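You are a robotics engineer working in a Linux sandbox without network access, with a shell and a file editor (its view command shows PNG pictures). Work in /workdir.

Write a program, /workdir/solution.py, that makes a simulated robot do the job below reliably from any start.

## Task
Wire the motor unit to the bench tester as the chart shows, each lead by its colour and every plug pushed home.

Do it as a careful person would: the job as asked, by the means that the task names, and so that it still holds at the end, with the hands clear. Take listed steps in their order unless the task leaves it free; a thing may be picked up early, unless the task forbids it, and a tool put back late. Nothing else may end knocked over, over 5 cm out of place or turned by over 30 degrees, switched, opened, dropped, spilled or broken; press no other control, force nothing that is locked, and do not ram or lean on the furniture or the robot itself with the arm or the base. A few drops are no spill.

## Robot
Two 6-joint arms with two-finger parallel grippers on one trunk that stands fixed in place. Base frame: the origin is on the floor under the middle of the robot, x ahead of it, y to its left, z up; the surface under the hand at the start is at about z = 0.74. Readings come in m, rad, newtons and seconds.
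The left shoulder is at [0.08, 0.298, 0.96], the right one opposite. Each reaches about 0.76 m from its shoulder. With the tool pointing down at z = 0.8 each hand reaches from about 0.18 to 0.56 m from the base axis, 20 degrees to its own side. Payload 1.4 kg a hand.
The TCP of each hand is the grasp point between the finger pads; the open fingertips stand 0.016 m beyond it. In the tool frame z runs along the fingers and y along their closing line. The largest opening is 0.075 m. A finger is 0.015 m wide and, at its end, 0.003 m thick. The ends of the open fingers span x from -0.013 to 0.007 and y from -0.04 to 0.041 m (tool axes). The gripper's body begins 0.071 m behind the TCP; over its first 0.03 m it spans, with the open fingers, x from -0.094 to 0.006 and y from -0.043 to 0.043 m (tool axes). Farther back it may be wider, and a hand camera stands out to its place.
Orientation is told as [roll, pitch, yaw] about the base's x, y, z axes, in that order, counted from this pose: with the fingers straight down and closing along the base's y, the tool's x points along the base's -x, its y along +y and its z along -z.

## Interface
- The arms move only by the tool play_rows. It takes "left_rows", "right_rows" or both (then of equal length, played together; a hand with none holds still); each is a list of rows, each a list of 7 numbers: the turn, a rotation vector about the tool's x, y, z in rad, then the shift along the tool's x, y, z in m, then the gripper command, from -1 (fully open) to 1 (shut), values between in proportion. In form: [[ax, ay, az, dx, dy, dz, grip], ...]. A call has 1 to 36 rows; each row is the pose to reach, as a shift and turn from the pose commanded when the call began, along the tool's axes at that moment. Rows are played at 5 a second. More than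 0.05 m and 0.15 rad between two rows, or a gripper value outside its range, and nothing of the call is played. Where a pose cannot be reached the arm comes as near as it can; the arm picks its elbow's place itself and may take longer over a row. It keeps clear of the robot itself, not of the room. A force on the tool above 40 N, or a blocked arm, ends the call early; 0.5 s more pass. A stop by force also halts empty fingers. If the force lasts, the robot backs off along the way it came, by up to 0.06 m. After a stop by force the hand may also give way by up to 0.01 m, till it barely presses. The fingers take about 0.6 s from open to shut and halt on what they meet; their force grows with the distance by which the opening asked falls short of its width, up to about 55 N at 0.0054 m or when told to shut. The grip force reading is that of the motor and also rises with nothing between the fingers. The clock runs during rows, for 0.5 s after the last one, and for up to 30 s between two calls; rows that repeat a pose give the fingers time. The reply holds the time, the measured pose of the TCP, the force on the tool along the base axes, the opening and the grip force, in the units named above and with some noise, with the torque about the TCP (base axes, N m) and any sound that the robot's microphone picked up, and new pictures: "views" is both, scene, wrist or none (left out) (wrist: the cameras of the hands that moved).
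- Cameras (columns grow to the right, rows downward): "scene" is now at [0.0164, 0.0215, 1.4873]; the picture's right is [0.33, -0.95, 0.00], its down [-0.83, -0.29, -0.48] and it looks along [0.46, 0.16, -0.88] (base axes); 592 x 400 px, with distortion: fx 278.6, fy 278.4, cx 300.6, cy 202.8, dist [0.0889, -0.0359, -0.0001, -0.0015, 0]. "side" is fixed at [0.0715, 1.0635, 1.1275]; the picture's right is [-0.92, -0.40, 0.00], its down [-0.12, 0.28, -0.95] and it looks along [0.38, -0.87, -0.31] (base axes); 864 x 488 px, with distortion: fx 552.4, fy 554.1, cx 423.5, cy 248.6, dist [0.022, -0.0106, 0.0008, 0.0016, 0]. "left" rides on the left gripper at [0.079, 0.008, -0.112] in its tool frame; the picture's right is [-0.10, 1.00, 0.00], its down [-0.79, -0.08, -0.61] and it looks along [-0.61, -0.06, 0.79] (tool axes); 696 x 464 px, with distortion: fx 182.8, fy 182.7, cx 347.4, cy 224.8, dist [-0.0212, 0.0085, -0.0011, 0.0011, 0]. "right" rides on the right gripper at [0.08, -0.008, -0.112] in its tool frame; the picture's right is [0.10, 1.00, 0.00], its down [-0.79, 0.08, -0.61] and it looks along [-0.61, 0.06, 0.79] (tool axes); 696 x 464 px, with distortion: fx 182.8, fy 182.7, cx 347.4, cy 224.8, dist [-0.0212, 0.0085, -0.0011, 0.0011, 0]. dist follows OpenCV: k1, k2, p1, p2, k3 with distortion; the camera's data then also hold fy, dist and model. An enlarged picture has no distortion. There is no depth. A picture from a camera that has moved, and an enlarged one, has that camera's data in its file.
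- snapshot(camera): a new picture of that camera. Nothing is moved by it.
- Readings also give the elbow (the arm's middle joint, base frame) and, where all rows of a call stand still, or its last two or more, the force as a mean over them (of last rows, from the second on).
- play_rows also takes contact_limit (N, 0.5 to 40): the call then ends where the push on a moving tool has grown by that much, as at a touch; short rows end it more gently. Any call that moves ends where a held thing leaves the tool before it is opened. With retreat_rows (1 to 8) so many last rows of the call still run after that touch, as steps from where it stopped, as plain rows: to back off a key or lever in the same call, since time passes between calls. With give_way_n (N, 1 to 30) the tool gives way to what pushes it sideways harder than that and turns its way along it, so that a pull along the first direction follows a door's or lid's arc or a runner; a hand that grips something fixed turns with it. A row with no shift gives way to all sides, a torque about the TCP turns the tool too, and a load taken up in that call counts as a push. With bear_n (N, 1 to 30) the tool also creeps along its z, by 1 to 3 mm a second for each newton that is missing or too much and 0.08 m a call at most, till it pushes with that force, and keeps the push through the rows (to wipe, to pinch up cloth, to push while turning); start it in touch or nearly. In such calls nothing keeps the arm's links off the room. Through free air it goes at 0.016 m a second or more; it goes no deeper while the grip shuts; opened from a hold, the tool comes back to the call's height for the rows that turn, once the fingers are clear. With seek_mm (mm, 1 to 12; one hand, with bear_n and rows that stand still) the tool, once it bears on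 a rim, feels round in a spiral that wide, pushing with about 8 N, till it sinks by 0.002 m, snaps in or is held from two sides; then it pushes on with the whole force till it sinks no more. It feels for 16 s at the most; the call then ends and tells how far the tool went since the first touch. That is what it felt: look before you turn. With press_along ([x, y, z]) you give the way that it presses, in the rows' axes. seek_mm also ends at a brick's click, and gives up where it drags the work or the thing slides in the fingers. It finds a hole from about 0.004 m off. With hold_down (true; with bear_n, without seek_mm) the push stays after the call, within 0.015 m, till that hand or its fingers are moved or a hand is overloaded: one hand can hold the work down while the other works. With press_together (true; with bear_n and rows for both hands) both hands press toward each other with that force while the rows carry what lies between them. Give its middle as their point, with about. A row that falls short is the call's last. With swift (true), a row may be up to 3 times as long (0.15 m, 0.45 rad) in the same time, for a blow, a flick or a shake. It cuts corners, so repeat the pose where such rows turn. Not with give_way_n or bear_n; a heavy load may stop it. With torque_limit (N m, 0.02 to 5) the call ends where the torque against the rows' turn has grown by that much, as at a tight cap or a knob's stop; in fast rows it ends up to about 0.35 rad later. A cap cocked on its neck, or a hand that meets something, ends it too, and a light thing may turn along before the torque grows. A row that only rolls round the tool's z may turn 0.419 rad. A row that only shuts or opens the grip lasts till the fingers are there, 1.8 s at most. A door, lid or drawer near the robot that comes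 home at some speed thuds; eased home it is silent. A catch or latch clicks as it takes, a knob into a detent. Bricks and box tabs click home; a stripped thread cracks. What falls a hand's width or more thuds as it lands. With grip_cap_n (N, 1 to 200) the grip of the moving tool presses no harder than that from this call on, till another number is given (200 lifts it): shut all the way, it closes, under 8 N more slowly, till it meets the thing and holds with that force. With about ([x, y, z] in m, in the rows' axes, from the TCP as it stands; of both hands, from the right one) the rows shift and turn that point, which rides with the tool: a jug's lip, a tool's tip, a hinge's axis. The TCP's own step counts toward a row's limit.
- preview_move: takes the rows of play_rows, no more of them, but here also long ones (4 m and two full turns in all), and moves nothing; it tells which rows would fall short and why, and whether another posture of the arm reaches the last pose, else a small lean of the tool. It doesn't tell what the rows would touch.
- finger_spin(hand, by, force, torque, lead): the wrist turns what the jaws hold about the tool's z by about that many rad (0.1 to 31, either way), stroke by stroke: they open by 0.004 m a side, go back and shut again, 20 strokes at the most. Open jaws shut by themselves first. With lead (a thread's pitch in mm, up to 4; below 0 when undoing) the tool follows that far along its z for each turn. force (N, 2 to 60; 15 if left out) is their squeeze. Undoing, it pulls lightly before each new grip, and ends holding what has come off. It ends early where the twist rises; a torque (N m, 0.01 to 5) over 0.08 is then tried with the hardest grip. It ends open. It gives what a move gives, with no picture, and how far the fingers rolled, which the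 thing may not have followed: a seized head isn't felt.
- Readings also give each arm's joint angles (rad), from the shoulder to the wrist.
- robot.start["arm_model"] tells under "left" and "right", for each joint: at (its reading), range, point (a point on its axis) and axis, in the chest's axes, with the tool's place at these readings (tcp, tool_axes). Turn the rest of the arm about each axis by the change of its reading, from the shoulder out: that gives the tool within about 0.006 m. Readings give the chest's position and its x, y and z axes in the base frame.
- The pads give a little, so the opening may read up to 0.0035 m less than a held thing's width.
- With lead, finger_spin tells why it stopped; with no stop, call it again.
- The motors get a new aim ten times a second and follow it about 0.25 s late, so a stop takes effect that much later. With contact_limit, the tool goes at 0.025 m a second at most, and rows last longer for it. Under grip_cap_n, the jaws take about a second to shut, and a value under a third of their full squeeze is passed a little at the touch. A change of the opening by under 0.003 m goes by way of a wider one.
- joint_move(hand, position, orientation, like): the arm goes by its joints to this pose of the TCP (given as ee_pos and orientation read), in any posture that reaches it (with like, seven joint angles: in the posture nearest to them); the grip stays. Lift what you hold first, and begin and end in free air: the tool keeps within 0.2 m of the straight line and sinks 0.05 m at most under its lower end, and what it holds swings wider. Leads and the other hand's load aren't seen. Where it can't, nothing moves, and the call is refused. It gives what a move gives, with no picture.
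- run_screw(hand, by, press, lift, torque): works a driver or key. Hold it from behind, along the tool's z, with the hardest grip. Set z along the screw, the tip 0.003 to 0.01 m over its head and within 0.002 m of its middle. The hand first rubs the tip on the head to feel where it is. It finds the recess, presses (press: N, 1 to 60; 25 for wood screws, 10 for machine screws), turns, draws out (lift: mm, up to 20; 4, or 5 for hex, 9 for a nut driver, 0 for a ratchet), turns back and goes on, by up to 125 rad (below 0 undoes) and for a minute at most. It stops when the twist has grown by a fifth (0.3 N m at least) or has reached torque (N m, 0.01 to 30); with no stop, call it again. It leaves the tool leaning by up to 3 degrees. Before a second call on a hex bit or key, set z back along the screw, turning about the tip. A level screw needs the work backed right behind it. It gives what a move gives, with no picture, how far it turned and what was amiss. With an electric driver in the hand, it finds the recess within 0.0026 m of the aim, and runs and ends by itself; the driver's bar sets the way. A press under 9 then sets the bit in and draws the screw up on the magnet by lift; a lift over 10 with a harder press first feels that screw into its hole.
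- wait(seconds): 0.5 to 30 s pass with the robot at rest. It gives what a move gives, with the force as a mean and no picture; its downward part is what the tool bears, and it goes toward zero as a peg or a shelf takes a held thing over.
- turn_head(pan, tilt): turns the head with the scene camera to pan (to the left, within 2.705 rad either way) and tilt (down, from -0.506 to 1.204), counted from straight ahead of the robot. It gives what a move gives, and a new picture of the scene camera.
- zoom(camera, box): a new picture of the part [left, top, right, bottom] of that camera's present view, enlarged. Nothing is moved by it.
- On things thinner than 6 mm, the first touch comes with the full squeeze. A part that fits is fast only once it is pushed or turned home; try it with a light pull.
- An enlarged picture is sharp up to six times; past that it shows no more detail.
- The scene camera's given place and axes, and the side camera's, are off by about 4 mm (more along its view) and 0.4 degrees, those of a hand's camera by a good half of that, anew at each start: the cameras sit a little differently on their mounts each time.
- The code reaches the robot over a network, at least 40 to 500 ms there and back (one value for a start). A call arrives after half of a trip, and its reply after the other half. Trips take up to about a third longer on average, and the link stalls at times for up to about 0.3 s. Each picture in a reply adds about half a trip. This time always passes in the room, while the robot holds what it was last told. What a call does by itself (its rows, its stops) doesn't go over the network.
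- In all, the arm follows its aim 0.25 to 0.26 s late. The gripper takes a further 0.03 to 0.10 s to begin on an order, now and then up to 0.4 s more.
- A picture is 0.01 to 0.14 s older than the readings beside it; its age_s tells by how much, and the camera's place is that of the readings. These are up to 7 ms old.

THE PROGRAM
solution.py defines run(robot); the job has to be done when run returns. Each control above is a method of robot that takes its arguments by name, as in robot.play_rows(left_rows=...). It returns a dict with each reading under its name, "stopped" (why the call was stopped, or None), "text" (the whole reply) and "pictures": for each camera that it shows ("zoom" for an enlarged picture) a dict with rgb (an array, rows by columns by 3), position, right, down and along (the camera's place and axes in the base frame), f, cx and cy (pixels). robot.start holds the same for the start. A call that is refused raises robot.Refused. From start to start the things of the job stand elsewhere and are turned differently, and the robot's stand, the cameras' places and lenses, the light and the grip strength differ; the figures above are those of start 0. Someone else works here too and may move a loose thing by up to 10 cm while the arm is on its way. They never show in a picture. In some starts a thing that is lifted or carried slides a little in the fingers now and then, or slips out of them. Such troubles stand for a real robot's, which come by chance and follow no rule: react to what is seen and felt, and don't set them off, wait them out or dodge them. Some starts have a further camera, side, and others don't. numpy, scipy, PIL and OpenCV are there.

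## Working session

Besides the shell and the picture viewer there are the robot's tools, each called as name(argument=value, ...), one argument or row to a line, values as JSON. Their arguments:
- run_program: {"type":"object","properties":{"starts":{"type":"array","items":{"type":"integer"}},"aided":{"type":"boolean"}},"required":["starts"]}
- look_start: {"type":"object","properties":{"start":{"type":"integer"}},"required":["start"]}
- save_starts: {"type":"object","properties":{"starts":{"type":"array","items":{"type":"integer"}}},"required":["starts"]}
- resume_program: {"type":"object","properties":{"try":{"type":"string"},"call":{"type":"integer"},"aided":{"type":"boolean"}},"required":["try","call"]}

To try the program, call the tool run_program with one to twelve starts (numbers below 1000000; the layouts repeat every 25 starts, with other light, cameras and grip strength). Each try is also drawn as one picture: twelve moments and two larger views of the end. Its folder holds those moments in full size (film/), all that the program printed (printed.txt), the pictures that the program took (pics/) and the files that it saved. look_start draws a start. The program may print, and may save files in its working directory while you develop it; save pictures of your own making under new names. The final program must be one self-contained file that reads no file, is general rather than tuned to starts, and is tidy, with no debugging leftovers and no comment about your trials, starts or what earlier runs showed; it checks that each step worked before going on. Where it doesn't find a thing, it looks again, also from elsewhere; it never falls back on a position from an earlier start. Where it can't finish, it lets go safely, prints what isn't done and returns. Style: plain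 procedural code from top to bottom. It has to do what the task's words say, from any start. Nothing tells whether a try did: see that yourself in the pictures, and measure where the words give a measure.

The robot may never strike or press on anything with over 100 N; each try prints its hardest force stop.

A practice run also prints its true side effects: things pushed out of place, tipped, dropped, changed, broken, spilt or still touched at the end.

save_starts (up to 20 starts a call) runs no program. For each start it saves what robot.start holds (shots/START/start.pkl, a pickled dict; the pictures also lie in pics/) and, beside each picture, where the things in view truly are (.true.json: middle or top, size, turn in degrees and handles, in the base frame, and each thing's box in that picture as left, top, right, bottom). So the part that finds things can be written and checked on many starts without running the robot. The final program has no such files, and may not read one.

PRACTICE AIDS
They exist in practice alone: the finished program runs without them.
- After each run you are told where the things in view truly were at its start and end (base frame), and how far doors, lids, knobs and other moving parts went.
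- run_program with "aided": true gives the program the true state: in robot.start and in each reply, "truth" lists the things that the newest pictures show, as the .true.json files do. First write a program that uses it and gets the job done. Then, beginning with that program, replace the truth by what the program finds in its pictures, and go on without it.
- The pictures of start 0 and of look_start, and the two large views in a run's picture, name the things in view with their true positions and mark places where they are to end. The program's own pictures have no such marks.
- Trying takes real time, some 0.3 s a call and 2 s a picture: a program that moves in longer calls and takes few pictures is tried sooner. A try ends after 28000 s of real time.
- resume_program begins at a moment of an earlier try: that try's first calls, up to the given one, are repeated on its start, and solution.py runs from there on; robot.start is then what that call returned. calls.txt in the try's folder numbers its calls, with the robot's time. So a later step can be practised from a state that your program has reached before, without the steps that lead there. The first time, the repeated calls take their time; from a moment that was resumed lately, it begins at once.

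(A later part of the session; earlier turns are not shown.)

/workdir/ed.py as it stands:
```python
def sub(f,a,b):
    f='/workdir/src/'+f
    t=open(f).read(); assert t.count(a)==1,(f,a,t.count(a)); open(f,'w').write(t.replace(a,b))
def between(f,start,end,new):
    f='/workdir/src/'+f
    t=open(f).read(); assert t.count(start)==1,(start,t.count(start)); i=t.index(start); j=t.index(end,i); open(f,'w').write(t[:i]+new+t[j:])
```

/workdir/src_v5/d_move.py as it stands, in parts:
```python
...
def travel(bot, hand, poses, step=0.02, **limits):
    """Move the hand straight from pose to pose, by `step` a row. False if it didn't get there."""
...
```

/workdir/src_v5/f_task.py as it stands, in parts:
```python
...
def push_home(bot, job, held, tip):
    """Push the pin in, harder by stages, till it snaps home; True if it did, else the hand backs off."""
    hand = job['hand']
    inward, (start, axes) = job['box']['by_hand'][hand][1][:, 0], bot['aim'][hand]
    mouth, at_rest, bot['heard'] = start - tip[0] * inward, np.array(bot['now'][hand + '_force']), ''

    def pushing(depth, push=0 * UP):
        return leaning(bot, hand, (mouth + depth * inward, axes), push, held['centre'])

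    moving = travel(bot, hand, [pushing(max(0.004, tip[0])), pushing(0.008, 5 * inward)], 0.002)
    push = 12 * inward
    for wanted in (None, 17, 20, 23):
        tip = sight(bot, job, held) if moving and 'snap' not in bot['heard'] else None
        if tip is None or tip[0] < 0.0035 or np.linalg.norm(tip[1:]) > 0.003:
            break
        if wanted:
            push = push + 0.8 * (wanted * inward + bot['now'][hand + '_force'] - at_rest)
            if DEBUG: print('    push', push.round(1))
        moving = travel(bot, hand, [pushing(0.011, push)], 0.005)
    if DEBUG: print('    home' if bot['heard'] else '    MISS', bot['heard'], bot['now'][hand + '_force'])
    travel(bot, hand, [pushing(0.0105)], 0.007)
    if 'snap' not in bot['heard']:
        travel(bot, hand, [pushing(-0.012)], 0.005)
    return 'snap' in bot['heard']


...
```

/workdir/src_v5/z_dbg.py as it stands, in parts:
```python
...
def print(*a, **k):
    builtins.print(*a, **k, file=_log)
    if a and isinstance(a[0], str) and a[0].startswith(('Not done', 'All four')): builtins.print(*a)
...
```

```bash
cd /workdir && cp final_v5.py solution.py && cut -c1-220 runs/033_start2013/log.txt | grep -v "face \|gaps"
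```

```text
  #4 check motor unit green home [-0.7  0.7  0. ] 0.88
check motor unit yellow home [0.1 0.4 0. ] 0.86
check motor unit blue home [0.  0.2 0. ] 0.89
check motor unit red home [-0.9 -0.5  0. ] 0.85
  #5 check tester blue home [-0.1 -0.2  0. ] 0.91
check tester green home [ 0.7 -0.2 -0. ] 0.89
check tester red home [ 0.4 -0.1  0. ] 0.85
check tester yellow home [0.3 0.3 0. ] 0.88
  ! 6 snapshot taken
before [('red plug', None), ('red plug', None)]
  #9   hover [1.5 4.5 8.8] 0.0
  #11   tips [0. 0. 0.] [0. 0. 0.] 
  grasp [  0.1   0.8 -25.3] [0.5 2.5] fit 0.89 F [-0.4, -0.9, 1.0]
  #13   grasp [-0.1 -3.1  1.2] [0.2 2.6] fit 0.88 F [-0.6, -0.1, 1.1]
held {'hand': 'left', 'centre': array([-0.0019, -0.    ,  0.0126]), 'axis': array([-0.7344, -0.    ,  0.6787])}
      held [-1.6  1.5 14.1] [-48.8   0.3] fit 0.72 F [-3.9, -2.4, 2.3]
    tip [13.2 -1.3 -0.9] [-1.   1.9]
  ! 16 snapshot taken
gripped [('red plug', None), ('red plug', None)] [-3.9, -2.4, 2.3]
      held [-1.7  1.3 14.3] [-48.9   0.2] fit 0.73 F [4.8, -0.2, 1.8]
    tip [13.5 -1.3 -0.9] [-1.1  2.3]
  ! 19 snapshot taken
force -5 [4.8, -0.2, 1.8] [('red plug', None), ('red plug', None)]
      held [-1.6  1.7 14.3] [-49.    0.1] fit 0.73 F [4.7, 0.1, 3.6]
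    tip [13.5 -1.3 -0.9] [-1.2  2.3]
  ! 22 snapshot taken
force -8 [4.7, 0.1, 3.6] [('red plug', None), ('red plug', None)]
      held [-1.2  1.4 14.5] [-48.9   0.1] fit 0.67 F [0.8, 1.5, 1.3]
    tip [13.5 -1.3 -0.9] [-1.4  2.4]
  ! 25 snapshot taken
force 0 [0.8, 1.5, 1.3] [('red plug', None), ('red plug', None)]
  ! 29 snapshot taken
after [('red plug', None), ('red plug', None)]
  ! 30 snapshot taken
before [('green plug', None), ('green plug', None)]
  #33   hover [ 2.3 -0.8  8. ] 0.0
  #35   tips [0. 0. 0.] [0. 0. 0.] 
  grasp [  3.4  -0.2 -21.3] [-1.9  1.7] fit 0.88 F [0.2, -0.1, 2.2]
  #37   grasp [ 0.8  1.2 -0.2] [-1.9  1.8] fit 0.83 F [-3.1, -0.1, 1.7]
held {'hand': 'left', 'centre': array([-0.0015,  0.    ,  0.0142]), 'axis': array([-0.7313,  0.    ,  0.6821])}
      held [-0.5  1.6 15.2] [-47.2  -0.5] fit 0.85 F [-2.8, -0.1, 2.6]
    tip [11.6 -0.1 -0.4] [-1.5  1.4]
  ! 40 snapshot taken
gripped [('green plug', None), ('green plug', None)] [-2.8, -0.1, 2.6]
      held [ 0.1  1.3 15. ] [-47.1  -0.4] fit 0.82 F [-15.4, -0.6, 3.1]
    tip [12.7 -0.2 -0.2] [-1.6  1.8]
  ! 43 snapshot taken
force 10 [-15.4, -0.6, 3.1] [('green plug', None), ('green plug', None)]
      held [-0.   1.7 15.2] [-47.2  -0.3] fit 0.82 F [-13.8, 0.1, -1.4]
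    tip [13.  -0.2 -0.2] [-1.6  2.1]
  ! 46 snapshot taken
force 17 [-13.8, 0.1, -1.4] [('green plug', None), ('green plug', None)]
  ! 47 play_rows stopped in row 13 (left hand): the arm was blocked; the commanded pose is now the measured one
      held [-0.   1.4 14.9] [-47.1  -0.1] fit 0.79 F [6.7, 0.9, -6.2]
    tip [12.3 -0.1 -0.2] [-1.3  1.6]
  ! 49 snapshot taken
force 23 [6.7, 0.9, -6.2] [('green plug', None), ('green plug', None)]
      held [-0.2  1.5 14.9] [-47.   -0.2] fit 0.79 F [-5.3, -1.5, 5.4]
    tip [12.4 -0.2 -0.2] [-1.7  2.3]
  ! 52 snapshot taken
force 0 [-5.3, -1.5, 5.4] [('green plug', None), ('green plug', None)]
  ! 56 snapshot taken
after [('green plug', None), ('green plug', None)]
  #57 check motor unit green home [0.2 0.9 0. ] 0.89
check motor unit yellow home [0.1 0.4 0. ] 0.86
check motor unit blue home [-0.   0.1  0. ] 0.89
check motor unit red home [-1.3 -0.7 -0. ] 0.85
  #58 check tester blue home [-0.1 -0.2  0. ] 0.91
check tester green home [ 0.7 -0.2  0. ] 0.89
check tester red home [ 0.4 -0.1  0. ] 0.86
check tester yellow home [0.3 0.2 0. ] 0.88
All four leads are wired as the chart shows.
```

```bash
cd /workdir && ls shots | head -3 && f=$(ls shots/*/pics/*scene*.true.json | head -1) && head -c 900 $f; echo; ls runs/032_start2013/film | head -30; grep -l "heard: pop\|pop" runs/*/log.txt | head -20; grep -h "pop" runs/*/log.txt | cut -c1-150 | head
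```

```text
0
1
10
{"time_s": 0.0, "things": [{"name": "red lead", "centre": [0.404, 0.22, 0.743], "corners": [[0.422, -0.133, 0.747], [0.422, -0.133, 0.747], [0.422, 0.573, 0.747], [0.422, 0.573, 0.747]], "top_z": 0.747, "box": [187, 168, 400, 229]}, {"name": "red plug", "centre": [0.433, 0.593, 0.747], "size": [0.015, 0.015, 0.046], "yaw": -28.0, "tilt": 90, "foot_top_z": [0.737, 0.757]}, {"name": "red plug", "centre": [0.433, -0.153, 0.747], "size": [0.015, 0.015, 0.046], "yaw": -152.0, "tilt": 90, "foot_top_z": [0.737, 0.757], "box": [399, 222, 417, 228]}, {"name": "blue lead", "centre": [0.304, 0.255, 0.743], "corners": [[0.315, -0.099, 0.748], [0.315, -0.099, 0.748], [0.329, 0.607, 0.747], [0.329, 0.607, 0.747]], "top_z": 0.748, "box": [156, 181, 381, 260]}, {"name": "blue plug", "centre": [0.341, 0.627, 0.747], "size": [0.015, 0.015, 0.046], "yaw": -29.0, "tilt": 90, "foot_top_z": [0.737, 0.757], "b
00_0s.png
01_20s.png
02_38s.png
03_62s.png
04_83s.png
05_107s.png
06_128s.png
07_171s.png
08_212s.png
09_264s.png
10_315s.png
11_382s.png
runs/023_start1017/log.txt
runs/026_start1026/log.txt
runs/028_start1017/log.txt
  ! 320 play_rows heard: pop
  ! 383 play_rows heard: pop
  ! 352 play_rows heard: pop
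  ! 56 play_rows heard: pop, thud
  ! 141 play_rows heard: pop
  ! 203 play_rows heard: pop
```

```bash
cd /workdir && cat > tmp/depths.py <<'E'
import glob,re,numpy as np
rows=[]
for f in sorted(glob.glob('runs/02[3-9]_*/log.txt')+glob.glob('runs/030_*/log.txt')):
    L=open(f).read()
    ch=re.findall(r'check (motor unit|tester) (\w+) (\w+) \[\s*(\S+)\s+(\S+)',L)[-8:]
    if len(ch)<8: continue
    segs=re.split(r'=== ',L)
    for name in ('motor unit','tester'):
        offs={c[1]:float(c[3]) for c in ch if c[0]==name and c[2]=='home'}
        if len(offs)<4: continue
        top=np.sort(list(offs.values()))[-2]
        for col,o in offs.items():
            s=[x for x in segs if re.match(r'\d+ s %s %s '%(name,col),x) and 'home heard' in x]
            if not s: continue
            s=s[-1]
            F=re.findall(r'home heard: (\w[\w ]*) \[(\S+),',s)[-1]
            rows.append((o-top,f.split('/')[1],name,col,s.count('    push '),'blocked' in s,F))
rows.sort()
print(len(rows),np.percentile([r[0] for r in rows],[0,1,5,10,25,50,75,100]))
for r in rows[:30]: print(round(r[0],1),*r[1:])
for n in range(5):
    a=[r[0] for r in rows if r[4]==n]
    if a: print(n,len(a),np.mean(a).round(2),np.min(a).round(1))
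E
python3 tmp/depths.py
```

```text
232 [-1.4   -1.238 -0.9   -0.59  -0.2    0.     0.     0.4  ]
-1.4 024_start1005 tester blue 0 False ('snap', '-16.4')
-1.4 026_start1032 motor unit green 0 False ('snap', '-12.3')
-1.3 026_start1027 motor unit green 0 False ('snap', '-15.6')
-1.1 023_start1017 tester green 0 False ('snap', '-10.2')
-1.1 024_start1016 motor unit blue 0 False ('snap', '-14.3')
-1.1 026_start1029 tester green 0 False ('snap', '-13.9')
-1.1 030_start1041 tester yellow 0 False ('snap', '-11.1')
-1.1 030_start1092 tester green 0 False ('snap', '-10.4')
-1.0 026_start1026 tester yellow 4 True ('snap', '-18.2')
-1.0 026_start1031 motor unit red 0 False ('snap', '-13.5')
-1.0 026_start1034 tester green 0 False ('snap', '-13.6')
-0.9 028_start1017 tester red 0 False ('snap', '-23.8')
-0.9 030_start1043 tester green 0 False ('snap', '-12.8')
-0.8 030_start1037 motor unit red 2 False ('snap', '-18.9')
-0.8 030_start1037 tester blue 0 False ('snap', '-12.4')
-0.8 024_start1017 motor unit green 2 False ('snap', '-12.6')
-0.8 030_start1035 motor unit green 0 False ('snap', '-8.9')
-0.7 023_start1005 tester red 0 False ('snap', '-18.2')
-0.7 026_start1030 motor unit green 0 False ('snap', '-16.7')
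-0.7 026_start1034 tester yellow 0 False ('snap', '-14.4')
-0.7 030_start1039 motor unit green 1 False ('snap', '-12.0')
-0.6 026_start1031 tester red 0 False ('snap', '-13.1')
-0.6 026_start1031 tester yellow 0 False ('snap', '-14.5')
-0.6 030_start1035 tester yellow 0 False ('snap', '-13.9')
-0.5 026_start1024 tester green 0 False ('snap', '-11.8')
-0.5 026_start1032 tester yellow 0 False ('snap', '-12.7')
-0.5 030_start1035 tester red 0 False ('snap', '-12.5')
-0.5 030_start1038 tester green 0 False ('snap', '-11.5')
-0.5 030_start1040 motor unit red 1 False ('snap', '-11.5')
-0.5 030_start1041 tester red 0 False ('snap', '-13.8')
0 213 -0.13 -1.4
1 14 -0.21 -0.7
2 4 -0.45 -0.8
4 1 -1.0 -1.0
```

```bash
cd /workdir && cat > tmp/depths2.py <<'E'
exec(open('tmp/depths.py').read().split('rows.sort()')[0].replace("rows.append((o-top,f.split('/')[1],name,col,s.count('    push '),'blocked' in s,F))","rows.append((o-top,f.split('/')[1],name,col,s))"))
rows.sort(key=lambda r:r[0])
for r in rows[:9]:
    print('#####',round(r[0],1),*r[1:4])
    L=[l[:150] for l in r[4].split('\n') if re.search('tip \[|push|heard|blocked|held',l)]
    print('\n'.join(L[-7:]))
import collections
st=collections.defaultdict(list)
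for r in rows:
    s=r[4]; tips=re.findall(r'tip \[\s*(\S+)',s)
    last=float(tips[-1]); n=s.count('    push ')
    st[('first' if last<1 else 'second+%d'%n)].append(r[0])
for k,v in st.items(): print(k,len(v),np.mean(v).round(2),np.mean(np.array(v)<-0.75).round(2))
print('blocked at pushes:')
for f in sorted(glob.glob('runs/0[12]*/log.txt')+glob.glob('runs/030_*/log.txt')):
    L=open(f).read().split('\n')
    for i,l in enumerate(L):
        if 'blocked' in l: print(f.split('/')[1],L[i-1][:80].strip(),'|',L[i+1][:70].strip())
E
python3 tmp/depths2.py 2>/dev/null | tail -n 110
```

```text
##### -1.4 024_start1005 tester blue
    tip [-2.3  1.2  2.3] [0.2 0.5]
      held [-1.9  1.6 17.1] [-46.8   0.4] fit 0.85 F [-3.2, -2.2, 0.1]
    tip [-3.3  0.6  0.6] [0.1 0.1]
      held [-1.8  1.4 16.8] [-46.6   0.2] fit 0.83 F [-5.3, 0.1, 1.4]
    tip [ 6.7  0.2 -0.6] [-0.2 -0.5]
  ! 45 play_rows heard: snap
    home heard: snap [-16.4, -4.3, -3.3]
##### -1.4 026_start1032 motor unit green
    tip [-9.7  0.4 -0. ] [-0.2  0.1]
      held [ 0.  -0.3 13.8] [-46.1   0.2] fit 0.83 F [-2.2, 0.5, 1.6]
    tip [-2.7  0.2  0.4] [-0.4  0.2]
      held [-0.1 -0.5 13.5] [-46.4   0.2] fit 0.84 F [-7.2, -0.9, 3.0]
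    tip [ 6.7 -0.2 -0.5] [-0.4 -0.2]
  ! 96 play_rows heard: snap
    home heard: snap [-12.3, -0.3, -2.0]
##### -1.3 026_start1027 motor unit green
    tip [-11.2   0.2   1.3] [-0.   0.6]
      held [ 1.2 -0.6 12.8] [-47.3   0.3] fit 0.85 F [-3.7, -0.4, 0.7]
    tip [-2.5 -0.5  1.1] [-0.4  0.3]
      held [ 0.9 -0.5 12.7] [-47.4   0.2] fit 0.86 F [-4.0, -0.6, 1.5]
    tip [ 5.7 -0.2 -0.2] [-0.6 -0.7]
  ! 128 play_rows heard: snap
    home heard: snap [-15.6, -0.8, -5.4]
##### -1.1 023_start1017 tester green
    tip [-7.9  0.2  0.1] [-0.1 -0.5]
      held [-1.2 -0.3 13.9] [-47.   -0.5] fit 0.76 F [-3.8, -1.3, 1.4]
    tip [-2.5 -0.5 -0.2] [ 0.1 -0.2]
      held [-0.8 -0.2 13.6] [-47.3  -0.2] fit 0.77 F [-11.5, -0.8, 2.6]
    tip [ 8.1  0.4 -0.8] [ 0.5 -0. ]
  ! 136 play_rows heard: snap
    home heard: snap [-10.2, 0.9, -2.0]
##### -1.1 024_start1016 motor unit blue
    tip [-9.4  0.5  2. ] [-0.3  0.5]
      held [-4.3 -0.4 17.7] [-48.2   0.2] fit 0.8 F [-2.3, -0.2, 1.5]
    tip [-2.5 -0.1  0.9] [-0.3  0.4]
      held [-4.2 -0.2 17.5] [-48.1   0.1] fit 0.8 F [-7.9, -0.1, 3.5]
    tip [ 5.3 -0.2 -0.2] [-0.1 -0.3]
  ! 63 play_rows heard: snap
    home heard: snap [-14.3, -1.0, -2.0]
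##### -1.1 026_start1029 tester green
    tip [-18.2   0.6   0.3] [-0.7 -0.7]
      held [-0.6 -0.2 14.9] [-46.    0.3] fit 0.84 F [-3.7, -1.7, 2.0]
    tip [-3.3 -0.9  1. ] [0.1 0.1]
      held [-0.4 -0.2 15.2] [-45.9   0.2] fit 0.81 F [-8.5, -3.0, -0.6]
    tip [ 6.6  0.3 -0.6] [ 0.8 -0.5]
  ! 205 play_rows heard: snap
    home heard: snap [-13.9, -1.8, -3.5]
##### -1.1 030_start1041 tester yellow
    tip [-24.2  -1.   -0.4] [-1.5  0.2]
      held [-2.1 -0.7 14.9] [-46.9  -0.2] fit 0.85 F [-2.9, 0.0, 0.0]
    tip [-9.  -1.   1.6] [-0.2  0.7]
      held [-2.2 -1.  15.2] [-47.   -0.3] fit 0.85 F [-3.0, -0.3, 0.3]
    tip [-2.7 -0.2 -0.1] [0.1 0. ]
  ! 243 play_rows heard: snap
    home heard: snap [-11.1, -0.8, 7.0]
##### -1.1 030_start1092 tester green
    tip [-10.8   0.6   0.7] [0.5 0.3]
      held [-4.8  0.1 18.2] [-49.6   0.2] fit 0.76 F [-4.4, -0.2, 1.0]
    tip [-3.1  0.9  0. ] [0.4 0.3]
      held [-4.9  0.4 18.7] [-49.6   0.1] fit 0.74 F [-10.5, -0.1, -1.8]
    tip [ 8.7  0.3 -0.9] [ 0.4 -0. ]
  ! 104 play_rows heard: snap
    home heard: snap [-10.4, 1.4, -3.3]
##### -1.0 026_start1026 tester yellow
    tip [ 7.8  0.2 -0.4] [ 0.5 -0.5]
    push [17.8 -1.2 -3.1]
      held [ 0.1  0.1 13.7] [-47.1   0.3] fit 0.69 F [-11.9, 3.0, -5.4]
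    tip [ 8.6  0.3 -0.5] [ 0.7 -0.4]
    push [27.2  1.9 -7.5]
  ! 366 play_rows heard: snap
    home heard: snap [-18.2, -2.6, -8.0]
second+0 210 -0.13 0.06
first 3 -0.37 0.33
second+4 1 -1.0 1.0
second+2 4 -0.45 0.5
second+1 14 -0.21 0.0
blocked at pushes:
014_start105 ! 105 play_rows heard: snap | home heard: snap [5.9, 1.9, -2.6]
014_start105 ! 153 play_rows heard: snap | home heard: snap [5.3, 1.0, -5.2]
017_start102 push [26.5  0.2 -5.8] | home heard: snap [5.7, 1.9, -6.8]
026_start1026 push [23.5  3.8  1.4] | MISS  [-1.8, 3.7, 4.0]
026_start1026 push [ 34.    2.9 -11.5] | MISS  [-1.2, 3.9, 3.3]
026_start1026 push [33.4  5.6 -8.6] | MISS  [-0.8, 1.9, 2.4]
026_start1026 push [27.5  5.3 -3.6] | MISS  [-0.6, 1.4, -0.8]
026_start1026 push [31.2  3.1 -6.6] | MISS  [1.9, 2.4, -1.5]
```

```bash
cd /workdir && python3 - <<'E'
exec(open('ed.py').read())
sub('src/f_task.py',"""    travel(bot, hand, [pushing(0.0105)], 0.007)
""","""    if moving and 'snap' in bot['heard']:
        # The snap comes a little short of the stop.
        travel(bot, hand, [pushing(0.011, push + np.clip(21 - np.linalg.norm(push), 0, 5) * inward)], 0.005)
    travel(bot, hand, [pushing(0.0105)], 0.007)
""")
E
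sed -n '/^def push_home/,/^def plug_in/p' src/f_task.py; ./build.sh
```

```text
def push_home(bot, job, held, tip):
    """Push the pin in, harder by stages, till it snaps home; True if it did, else the hand backs off."""
    hand = job['hand']
    inward, (start, axes) = job['box']['by_hand'][hand][1][:, 0], bot['aim'][hand]
    mouth, at_rest, bot['heard'] = start - tip[0] * inward, np.array(bot['now'][hand + '_force']), ''

    def pushing(depth, push=0 * UP):
        return leaning(bot, hand, (mouth + depth * inward, axes), push, held['centre'])

    moving = travel(bot, hand, [pushing(max(0.004, tip[0])), pushing(0.008, 5 * inward)], 0.002)
    push = 12 * inward
    for wanted in (None, 17, 20, 23):
        tip = sight(bot, job, held) if moving and 'snap' not in bot['heard'] else None
        if tip is None or tip[0] < 0.0035 or np.linalg.norm(tip[1:]) > 0.003:
            break
        if wanted:
            push = push + 0.8 * (wanted * inward + bot['now'][hand + '_force'] - at_rest)
            if DEBUG: print('    push', push.round(1))
        moving = travel(bot, hand, [pushing(0.011, push)], 0.005)
    if DEBUG: print('    home' if bot['heard'] else '    MISS', bot['heard'], bot['now'][hand + '_force'])
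    travel(bot, hand, [pushing(0.0105)], 0.007)
    if 'snap' not in bot['heard']:
        travel(bot, hand, [pushing(-0.012)], 0.005)
    return 'snap' in bot['heard']


def plug_in(bot, job):
1252 solution.pyTraceback (most recent call last):
  File "<stdin>", line 2, in <module>
  File "<string>", line 3, in sub
FileNotFoundError: [Errno 2] No such file or directory: '/workdir/src/src/f_task.py'
```

run_program(
  starts=[2013,1005,1032,1027,1029,1016,1041,1092,1026,1035,1034,1037],
)

```text
start 2013: the program ran to its end; ended at 371 s after 218 calls; force stops 0; side effects: none; picture: runs/034_start2013/film.png
truly, at the start (base frame, m): red lead middle [0.404, 0.17, 0.743]; red plug middle [0.433, 0.543, 0.747], turned -28.0 degrees; red plug middle [0.433, -0.203, 0.747], turned -152.0 degrees; blue lead middle [0.278, 0.15, 0.743]; blue plug middle [0.301, 0.524, 0.747], turned -27.0 degrees; blue plug middle [0.314, -0.223, 0.747], turned -151.0 degrees; yellow lead middle [0.452, 0.104, 0.743]; yellow plug middle [0.449, 0.478, 0.747], turned -23.0 degrees; yellow plug middle [0.512, -0.266, 0.747], turned -147.0 degrees; green lead middle [0.343, 0.177, 0.743]; green plug middle [0.364, 0.55, 0.747], turned -27.0 degrees; green plug middle [0.379, -0.196, 0.747], turned -151.0 degrees
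truly, at the end (base frame, m): red lead middle [0.387, 0.189, 0.754]; red plug middle [0.502, 0.482, 0.782], turned -89.0 degrees; red plug middle [0.502, -0.094, 0.783], turned -89.0 degrees; blue lead middle [0.339, 0.193, 0.754]; blue plug middle [0.501, 0.434, 0.782], turned -90.0 degrees; blue plug middle [0.501, 0.002, 0.782], turned -88.0 degrees; yellow lead middle [0.376, 0.127, 0.754]; yellow plug middle [0.501, 0.386, 0.782], turned -90.0 degrees; yellow plug middle [0.501, -0.142, 0.782], turned -91.0 degrees; green lead middle [0.325, 0.146, 0.754]; green plug middle [0.5, 0.338, 0.783], turned -90.0 degrees; green plug middle [0.502, -0.046, 0.782], turned -88.0 degrees; outlet guard middle [0.355, 0.77, 0.77], turned -90.0 degrees
All four leads are wired as the chart shows.

start 1005: the program ran to its end; ended at 398 s after 232 calls; force stops 0; side effects: none; picture: runs/034_start1005/film.png
truly, at the start (base frame, m): red lead middle [0.454, 0.02, 0.743]; red plug middle [0.483, 0.393, 0.747], turned -28.0 degrees; red plug middle [0.483, -0.353, 0.747], turned -152.0 degrees; blue lead middle [0.352, -0.04, 0.743]; blue plug middle [0.36, 0.334, 0.747], turned -25.0 degrees; blue plug middle [0.401, -0.411, 0.747], turned -149.0 degrees; yellow lead middle [0.5, 0.02, 0.743]; yellow plug middle [0.529, 0.393, 0.747], turned -28.0 degrees; yellow plug middle [0.529, -0.354, 0.747], turned -152.0 degrees; green lead middle [0.394, 0.044, 0.743]; green plug middle [0.422, 0.417, 0.747], turned -28.0 degrees; green plug middle [0.424, -0.329, 0.747], turned -152.0 degrees; outlet guard middle [0.405, 0.62, 0.77], turned -90.0 degrees; new impeller middle [0.53, 0.59, 0.752], turned -80.0 degrees
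truly, at the end (base frame, m): red lead middle [0.434, 0.04, 0.753]; red plug middle [0.552, 0.332, 0.782], turned -91.0 degrees; red plug middle [0.552, -0.244, 0.782], turned -90.0 degrees; blue lead middle [0.391, 0.042, 0.755]; blue plug middle [0.552, 0.284, 0.782], turned -90.0 degrees; blue plug middle [0.552, -0.148, 0.782], turned -90.0 degrees; yellow lead middle [0.436, -0.036, 0.753]; yellow plug middle [0.552, 0.236, 0.782], turned -91.0 degrees; yellow plug middle [0.552, -0.292, 0.782], turned -90.0 degrees; green lead middle [0.379, 0.006, 0.753]; green plug middle [0.551, 0.188, 0.782], turned -91.0 degrees; green plug middle [0.551, -0.196, 0.782], turned -89.0 degrees; outlet guard middle [0.405, 0.62, 0.77], turned -90.0 degrees
All four leads are wired as the chart shows.

start 1032: the program ran to its end; ended at 402 s after 241 calls; force stops 0; side effects: none; picture: runs/034_start1032/film.png
truly, at the start (base frame, m): red lead middle [0.404, 0.12, 0.743]; red plug middle [0.433, 0.493, 0.747], turned -28.0 degrees; red plug middle [0.433, -0.253, 0.747], turned -152.0 degrees; blue lead middle [0.289, 0.149, 0.743]; blue plug middle [0.336, 0.52, 0.747], turned -31.0 degrees; blue plug middle [0.301, -0.226, 0.747], turned -155.0 degrees; yellow lead middle [0.45, 0.12, 0.743]; yellow plug middle [0.479, 0.493, 0.747], turned -28.0 degrees; yellow plug middle [0.479, -0.253, 0.747], turned -152.0 degrees; green lead middle [0.358, 0.12, 0.743]; green plug middle [0.387, 0.493, 0.747], turned -28.0 degrees; green plug middle [0.387, -0.253, 0.747], turned -152.0 degrees
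truly, at the end (base frame, m): red lead middle [0.388, 0.137, 0.754]; red plug middle [0.502, 0.432, 0.782], turned -90.0 degrees; red plug middle [0.501, -0.144, 0.782], turned -90.0 degrees; blue lead middle [0.342, 0.142, 0.754]; blue plug middle [0.502, 0.384, 0.782], turned -90.0 degrees; blue plug middle [0.502, -0.048, 0.782], turned -90.0 degrees; yellow lead middle [0.381, 0.065, 0.753]; yellow plug middle [0.502, 0.336, 0.782], turned -90.0 degrees; yellow plug middle [0.502, -0.192, 0.782], turned -90.0 degrees; green lead middle [0.331, 0.123, 0.753]; green plug middle [0.502, 0.288, 0.782], turned -92.0 degrees; green plug middle [0.502, -0.096, 0.782], turned -90.0 degrees; outlet guard middle [0.355, 0.72, 0.77], turned -90.0 degrees
All four leads are wired as the chart shows.

start 1027: the program ran to its end; ended at 395 s after 258 calls; force stops 0; side effects: none; picture: runs/034_start1027/film.png
truly, at the start (base frame, m): red lead middle [0.354, 0.17, 0.743]; red plug middle [0.383, 0.543, 0.747], turned -28.0 degrees; red plug middle [0.383, -0.203, 0.747], turned -152.0 degrees; blue lead middle [0.218, 0.189, 0.743]; blue plug middle [0.25, 0.563, 0.747], turned -28.0 degrees; blue plug middle [0.245, -0.184, 0.747], turned -152.0 degrees; yellow lead middle [0.4, 0.17, 0.743]; yellow plug middle [0.429, 0.543, 0.747], turned -28.0 degrees; yellow plug middle [0.429, -0.203, 0.747], turned -152.0 degrees; green lead middle [0.277, 0.155, 0.743]; green plug middle [0.306, 0.529, 0.747], turned -28.0 degrees; green plug middle [0.308, -0.218, 0.747], turned -152.0 degrees
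truly, at the end (base frame, m): red lead middle [0.342, 0.188, 0.754]; red plug middle [0.452, 0.482, 0.782], turned -91.0 degrees; red plug middle [0.452, -0.094, 0.782], turned -90.0 degrees; blue lead middle [0.292, 0.192, 0.754]; blue plug middle [0.452, 0.434, 0.782], turned -90.0 degrees; blue plug middle [0.452, 0.002, 0.782], turned -90.0 degrees; yellow lead middle [0.329, 0.117, 0.753]; yellow plug middle [0.452, 0.386, 0.782], turned -90.0 degrees; yellow plug middle [0.452, -0.142, 0.782], turned -90.0 degrees; green lead middle [0.28, 0.173, 0.753]; green plug middle [0.451, 0.338, 0.782], turned -91.0 degrees; green plug middle [0.452, -0.046, 0.782], turned -90.0 degrees; outlet guard middle [0.305, 0.77, 0.77], turned -90.0 degrees; new impeller middle [0.43, 0.74, 0.752], turned -80.0 degrees
All four leads are wired as the chart shows.

start 1029: the program ran to its end; ended at 390 s after 242 calls; force stops 0; side effects: none; picture: runs/034_start1029/film.png
truly, at the start (base frame, m): red lead middle [0.349, 0.103, 0.743]; red plug middle [0.345, 0.478, 0.747], turned -22.0 degrees; red plug middle [0.411, -0.266, 0.747], turned -147.0 degrees; blue lead middle [0.241, 0.143, 0.743]; blue plug middle [0.273, 0.516, 0.747], turned -28.0 degrees; blue plug middle [0.267, -0.231, 0.747], turned -152.0 degrees; yellow lead middle [0.387, 0.199, 0.743]; yellow plug middle [0.433, 0.571, 0.747], turned -31.0 degrees; yellow plug middle [0.399, -0.175, 0.747], turned -155.0 degrees; green lead middle [0.309, 0.213, 0.743]; green plug middle [0.368, 0.583, 0.747], turned -32.0 degrees; green plug middle [0.309, -0.161, 0.747], turned -156.0 degrees
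truly, at the end (base frame, m): red lead middle [0.327, 0.189, 0.756]; red plug middle [0.452, 0.482, 0.782], turned -90.0 degrees; red plug middle [0.452, -0.094, 0.782], turned -90.0 degrees; blue lead middle [0.285, 0.202, 0.754]; blue plug middle [0.452, 0.434, 0.782], turned -90.0 degrees; blue plug middle [0.451, 0.002, 0.782], turned -89.0 degrees; yellow lead middle [0.357, 0.138, 0.753]; yellow plug middle [0.452, 0.386, 0.782], turned -90.0 degrees; yellow plug middle [0.452, -0.142, 0.782], turned -89.0 degrees; green lead middle [0.303, 0.179, 0.754]; green plug middle [0.452, 0.338, 0.782], turned -90.0 degrees; green plug middle [0.451, -0.046, 0.782], turned -89.0 degrees; outlet guard middle [0.305, 0.77, 0.77], turned -90.0 degrees; new impeller middle [0.43, 0.74, 0.752], turned -80.0 degrees
All four leads are wired as the chart shows.

start 1016: the program ran to its end; ended at 416 s after 226 calls; force stops 0; side effects: none; picture: runs/034_start1016/film.png
truly, at the start (base frame, m): red lead middle [0.354, 0.07, 0.743]; red plug middle [0.383, 0.443, 0.747], turned -28.0 degrees; red plug middle [0.383, -0.303, 0.747], turned -152.0 degrees; blue lead middle [0.221, 0.025, 0.743]; blue plug middle [0.253, 0.398, 0.747], turned -28.0 degrees; blue plug middle [0.248, -0.348, 0.747], turned -152.0 degrees; yellow lead middle [0.415, 0.11, 0.743]; yellow plug middle [0.459, 0.482, 0.747], turned -30.0 degrees; yellow plug middle [0.428, -0.264, 0.747], turned -154.0 degrees; green lead middle [0.308, 0.07, 0.743]; green plug middle [0.337, 0.443, 0.747], turned -28.0 degrees; green plug middle [0.337, -0.303, 0.747], turned -152.0 degrees
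truly, at the end (base frame, m): red lead middle [0.347, 0.086, 0.752]; red plug middle [0.452, 0.382, 0.782], turned -91.0 degrees; red plug middle [0.451, -0.194, 0.781], turned -90.0 degrees; blue lead middle [0.284, 0.107, 0.753]; blue plug middle [0.452, 0.334, 0.782], turned -91.0 degrees; blue plug middle [0.452, -0.098, 0.782], turned -90.0 degrees; yellow lead middle [0.377, 0.079, 0.748]; yellow plug middle [0.452, 0.286, 0.781], turned -91.0 degrees; yellow plug middle [0.427, -0.249, 0.747], turned -162.0 degrees; green lead middle [0.282, 0.076, 0.753]; green plug middle [0.452, 0.238, 0.782], turned -90.0 degrees; green plug middle [0.452, -0.146, 0.781], turned -91.0 degrees; outlet guard middle [0.305, 0.67, 0.77], turned -90.0 degrees; new impeller middle [0.43, 0.64, 0.752], turned -80.0 degrees
Not done: the yellow plug is not home in socket 4 from the left of the tester

start 1041: the program ran to its end; ended at 365 s after 217 calls; force stops 0; side effects: none; picture: runs/034_start1041/film.png
truly, at the start (base frame, m): red lead middle [0.354, 0.07, 0.743]; red plug middle [0.383, 0.443, 0.747], turned -28.0 degrees; red plug middle [0.383, -0.303, 0.747], turned -152.0 degrees; blue lead middle [0.221, 0.025, 0.743]; blue plug middle [0.253, 0.398, 0.747], turned -28.0 degrees; blue plug middle [0.248, -0.348, 0.747], turned -152.0 degrees; yellow lead middle [0.415, 0.11, 0.743]; yellow plug middle [0.459, 0.482, 0.747], turned -30.0 degrees; yellow plug middle [0.428, -0.264, 0.747], turned -154.0 degrees; green lead middle [0.308, 0.07, 0.743]; green plug middle [0.337, 0.443, 0.747], turned -28.0 degrees; green plug middle [0.337, -0.303, 0.747], turned -152.0 degrees
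truly, at the end (base frame, m): red lead middle [0.348, 0.086, 0.753]; red plug middle [0.452, 0.382, 0.782], turned -91.0 degrees; red plug middle [0.452, -0.194, 0.782], turned -90.0 degrees; blue lead middle [0.284, 0.106, 0.754]; blue plug middle [0.452, 0.334, 0.782], turned -90.0 degrees; blue plug middle [0.452, -0.098, 0.782], turned -91.0 degrees; yellow lead middle [0.377, 0.078, 0.748]; yellow plug middle [0.452, 0.286, 0.781], turned -91.0 degrees; yellow plug middle [0.427, -0.25, 0.747], turned -160.0 degrees; green lead middle [0.281, 0.074, 0.752]; green plug middle [0.452, 0.238, 0.782], turned -91.0 degrees; green plug middle [0.451, -0.146, 0.782], turned -91.0 degrees; outlet guard middle [0.305, 0.67, 0.77], turned -90.0 degrees; new impeller middle [0.43, 0.64, 0.752], turned -80.0 degrees
Not done: the yellow plug is not home in socket 4 from the left of the tester

start 1092: the program ran to its end; ended at 376 s after 237 calls; force stops 0; side effects: none; picture: runs/034_start1092/film.png
truly, at the start (base frame, m): red lead middle [0.465, 0.018, 0.743]; red plug middle [0.543, 0.351, 0.748], turned -68.0 degrees; red plug middle [0.48, -0.359, 0.747], turned -166.0 degrees; blue lead middle [0.346, 0.009, 0.743]; blue plug middle [0.365, 0.383, 0.747], turned -26.0 degrees; blue plug middle [0.386, -0.364, 0.747], turned -150.0 degrees; yellow lead middle [0.506, 0.002, 0.743]; yellow plug middle [0.53, 0.376, 0.747], turned -27.0 degrees; yellow plug middle [0.54, -0.371, 0.747], turned -151.0 degrees; green lead middle [0.43, 0.1, 0.743]; green plug middle [0.524, 0.461, 0.747], turned -25.0 degrees; green plug middle [0.415, -0.271, 0.747], turned -164.0 degrees
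truly, at the end (base frame, m): red lead middle [0.426, 0.034, 0.754]; red plug middle [0.552, 0.332, 0.782], turned -90.0 degrees; red plug middle [0.552, -0.244, 0.782], turned -90.0 degrees; blue lead middle [0.39, 0.038, 0.755]; blue plug middle [0.552, 0.284, 0.782], turned -90.0 degrees; blue plug middle [0.551, -0.148, 0.782], turned -90.0 degrees; yellow lead middle [0.436, -0.034, 0.752]; yellow plug middle [0.552, 0.236, 0.782], turned -90.0 degrees; yellow plug middle [0.552, -0.292, 0.782], turned -90.0 degrees; green lead middle [0.397, 0.013, 0.754]; green plug middle [0.552, 0.188, 0.782], turned -91.0 degrees; green plug middle [0.552, -0.196, 0.782], turned -90.0 degrees; outlet guard middle [0.405, 0.62, 0.77], turned -90.0 degrees
All four leads are wired as the chart shows.

start 1026: the program ran to its end; ended at 347 s after 221 calls; force stops 0; side effects: none; picture: runs/034_start1026/film.png
truly, at the start (base frame, m): red lead middle [0.404, 0.12, 0.743]; red plug middle [0.433, 0.493, 0.747], turned -28.0 degrees; red plug middle [0.433, -0.253, 0.747], turned -152.0 degrees; blue lead middle [0.336, 0.192, 0.743]; blue plug middle [0.416, 0.558, 0.747], turned -34.0 degrees; blue plug middle [0.307, -0.181, 0.747], turned -160.0 degrees; yellow lead middle [0.445, 0.054, 0.743]; yellow plug middle [0.45, 0.428, 0.747], turned -24.0 degrees; yellow plug middle [0.498, -0.317, 0.747], turned -148.0 degrees; green lead middle [0.291, 0.054, 0.743]; green plug middle [0.334, 0.411, 0.747], turned -42.0 degrees; green plug middle [0.316, -0.315, 0.747], turned -155.0 degrees
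truly, at the end (base frame, m): red lead middle [0.396, 0.138, 0.753]; red plug middle [0.502, 0.432, 0.782], turned -90.0 degrees; red plug middle [0.502, -0.144, 0.782], turned -89.0 degrees; blue lead middle [0.34, 0.144, 0.755]; blue plug middle [0.501, 0.384, 0.782], turned -91.0 degrees; blue plug middle [0.502, -0.048, 0.782], turned -89.0 degrees; yellow lead middle [0.387, 0.066, 0.754]; yellow plug middle [0.502, 0.336, 0.782], turned -90.0 degrees; yellow plug middle [0.502, -0.192, 0.782], turned -89.0 degrees; green lead middle [0.328, 0.106, 0.752]; green plug middle [0.502, 0.288, 0.782], turned -90.0 degrees; green plug middle [0.501, -0.096, 0.782], turned -89.0 degrees; outlet guard middle [0.355, 0.72, 0.77], turned -90.0 degrees
All four leads are wired as the chart shows.

start 1035: the program ran to its end; ended at 389 s after 243 calls; force stops 0; side effects: none; picture: runs/034_start1035/film.png
truly, at the start (base frame, m): red lead middle [0.404, 0.07, 0.743]; red plug middle [0.433, 0.443, 0.747], turned -28.0 degrees; red plug middle [0.433, -0.303, 0.747], turned -152.0 degrees; blue lead middle [0.29, 0.068, 0.743]; blue plug middle [0.3, 0.442, 0.747], turned -25.0 degrees; blue plug middle [0.339, -0.303, 0.747], turned -149.0 degrees; yellow lead middle [0.45, 0.07, 0.743]; yellow plug middle [0.479, 0.443, 0.747], turned -28.0 degrees; yellow plug middle [0.479, -0.303, 0.747], turned -152.0 degrees; green lead middle [0.358, 0.07, 0.743]; green plug middle [0.387, 0.443, 0.747], turned -28.0 degrees; green plug middle [0.387, -0.303, 0.747], turned -152.0 degrees
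truly, at the end (base frame, m): red lead middle [0.39, 0.087, 0.753]; red plug middle [0.502, 0.382, 0.782], turned -90.0 degrees; red plug middle [0.502, -0.194, 0.782], turned -90.0 degrees; blue lead middle [0.337, 0.102, 0.754]; blue plug middle [0.502, 0.334, 0.782], turned -89.0 degrees; blue plug middle [0.502, -0.098, 0.782], turned -90.0 degrees; yellow lead middle [0.377, 0.023, 0.753]; yellow plug middle [0.502, 0.286, 0.782], turned -90.0 degrees; yellow plug middle [0.502, -0.242, 0.782], turned -90.0 degrees; green lead middle [0.329, 0.06, 0.754]; green plug middle [0.501, 0.238, 0.782], turned -92.0 degrees; green plug middle [0.502, -0.146, 0.782], turned -90.0 degrees; outlet guard middle [0.355, 0.67, 0.77], turned -90.0 degrees
All four leads are wired as the chart shows.

start 1034: the program ran to its end; ended at 361 s after 225 calls; force stops 0; side effects: none; picture: runs/034_start1034/film.png
truly, at the start (base frame, m): red lead middle [0.404, 0.17, 0.743]; red plug middle [0.433, 0.543, 0.747], turned -28.0 degrees; red plug middle [0.433, -0.203, 0.747], turned -152.0 degrees; blue lead middle [0.293, 0.192, 0.743]; blue plug middle [0.329, 0.564, 0.747], turned -29.0 degrees; blue plug middle [0.315, -0.182, 0.747], turned -153.0 degrees; yellow lead middle [0.45, 0.17, 0.743]; yellow plug middle [0.479, 0.543, 0.747], turned -28.0 degrees; yellow plug middle [0.479, -0.203, 0.747], turned -152.0 degrees; green lead middle [0.358, 0.17, 0.743]; green plug middle [0.387, 0.543, 0.747], turned -28.0 degrees; green plug middle [0.387, -0.203, 0.747], turned -152.0 degrees
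truly, at the end (base frame, m): red lead middle [0.387, 0.188, 0.754]; red plug middle [0.502, 0.482, 0.782], turned -89.0 degrees; red plug middle [0.502, -0.094, 0.782], turned -90.0 degrees; blue lead middle [0.34, 0.192, 0.755]; blue plug middle [0.502, 0.434, 0.782], turned -90.0 degrees; blue plug middle [0.502, 0.002, 0.782], turned -89.0 degrees; yellow lead middle [0.376, 0.12, 0.754]; yellow plug middle [0.502, 0.386, 0.782], turned -90.0 degrees; yellow plug middle [0.502, -0.142, 0.782], turned -91.0 degrees; green lead middle [0.33, 0.173, 0.754]; green plug middle [0.501, 0.338, 0.782], turned -91.0 degrees; green plug middle [0.501, -0.046, 0.782], turned -89.0 degrees; outlet guard middle [0.355, 0.77, 0.77], turned -90.0 degrees
All four leads are wired as the chart shows.

start 1037: the program ran to its end; ended at 369 s after 229 calls; force stops 0; side effects: none; picture: runs/034_start1037/film.png
truly, at the start (base frame, m): red lead middle [0.404, 0.07, 0.743]; red plug middle [0.433, 0.443, 0.747], turned -28.0 degrees; red plug middle [0.433, -0.303, 0.747], turned -152.0 degrees; blue lead middle [0.302, 0.056, 0.743]; blue plug middle [0.325, 0.43, 0.747], turned -27.0 degrees; blue plug middle [0.337, -0.317, 0.747], turned -151.0 degrees; yellow lead middle [0.45, 0.07, 0.743]; yellow plug middle [0.479, 0.443, 0.747], turned -28.0 degrees; yellow plug middle [0.479, -0.303, 0.747], turned -152.0 degrees; green lead middle [0.358, 0.07, 0.743]; green plug middle [0.387, 0.443, 0.747], turned -28.0 degrees; green plug middle [0.387, -0.303, 0.747], turned -152.0 degrees
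truly, at the end (base frame, m): red lead middle [0.391, 0.086, 0.754]; red plug middle [0.501, 0.381, 0.782], turned -89.0 degrees; red plug middle [0.502, -0.194, 0.782], turned -89.0 degrees; blue lead middle [0.342, 0.091, 0.755]; blue plug middle [0.502, 0.334, 0.782], turned -90.0 degrees; blue plug middle [0.501, -0.098, 0.782], turned -89.0 degrees; yellow lead middle [0.378, 0.017, 0.754]; yellow plug middle [0.502, 0.286, 0.782], turned -90.0 degrees; yellow plug middle [0.501, -0.242, 0.782], turned -91.0 degrees; green lead middle [0.331, 0.07, 0.754]; green plug middle [0.502, 0.238, 0.782], turned -90.0 degrees; green plug middle [0.502, -0.146, 0.782], turned -89.0 degrees; outlet guard middle [0.355, 0.67, 0.77], turned -90.0 degrees
All four leads are wired as the chart shows.
```

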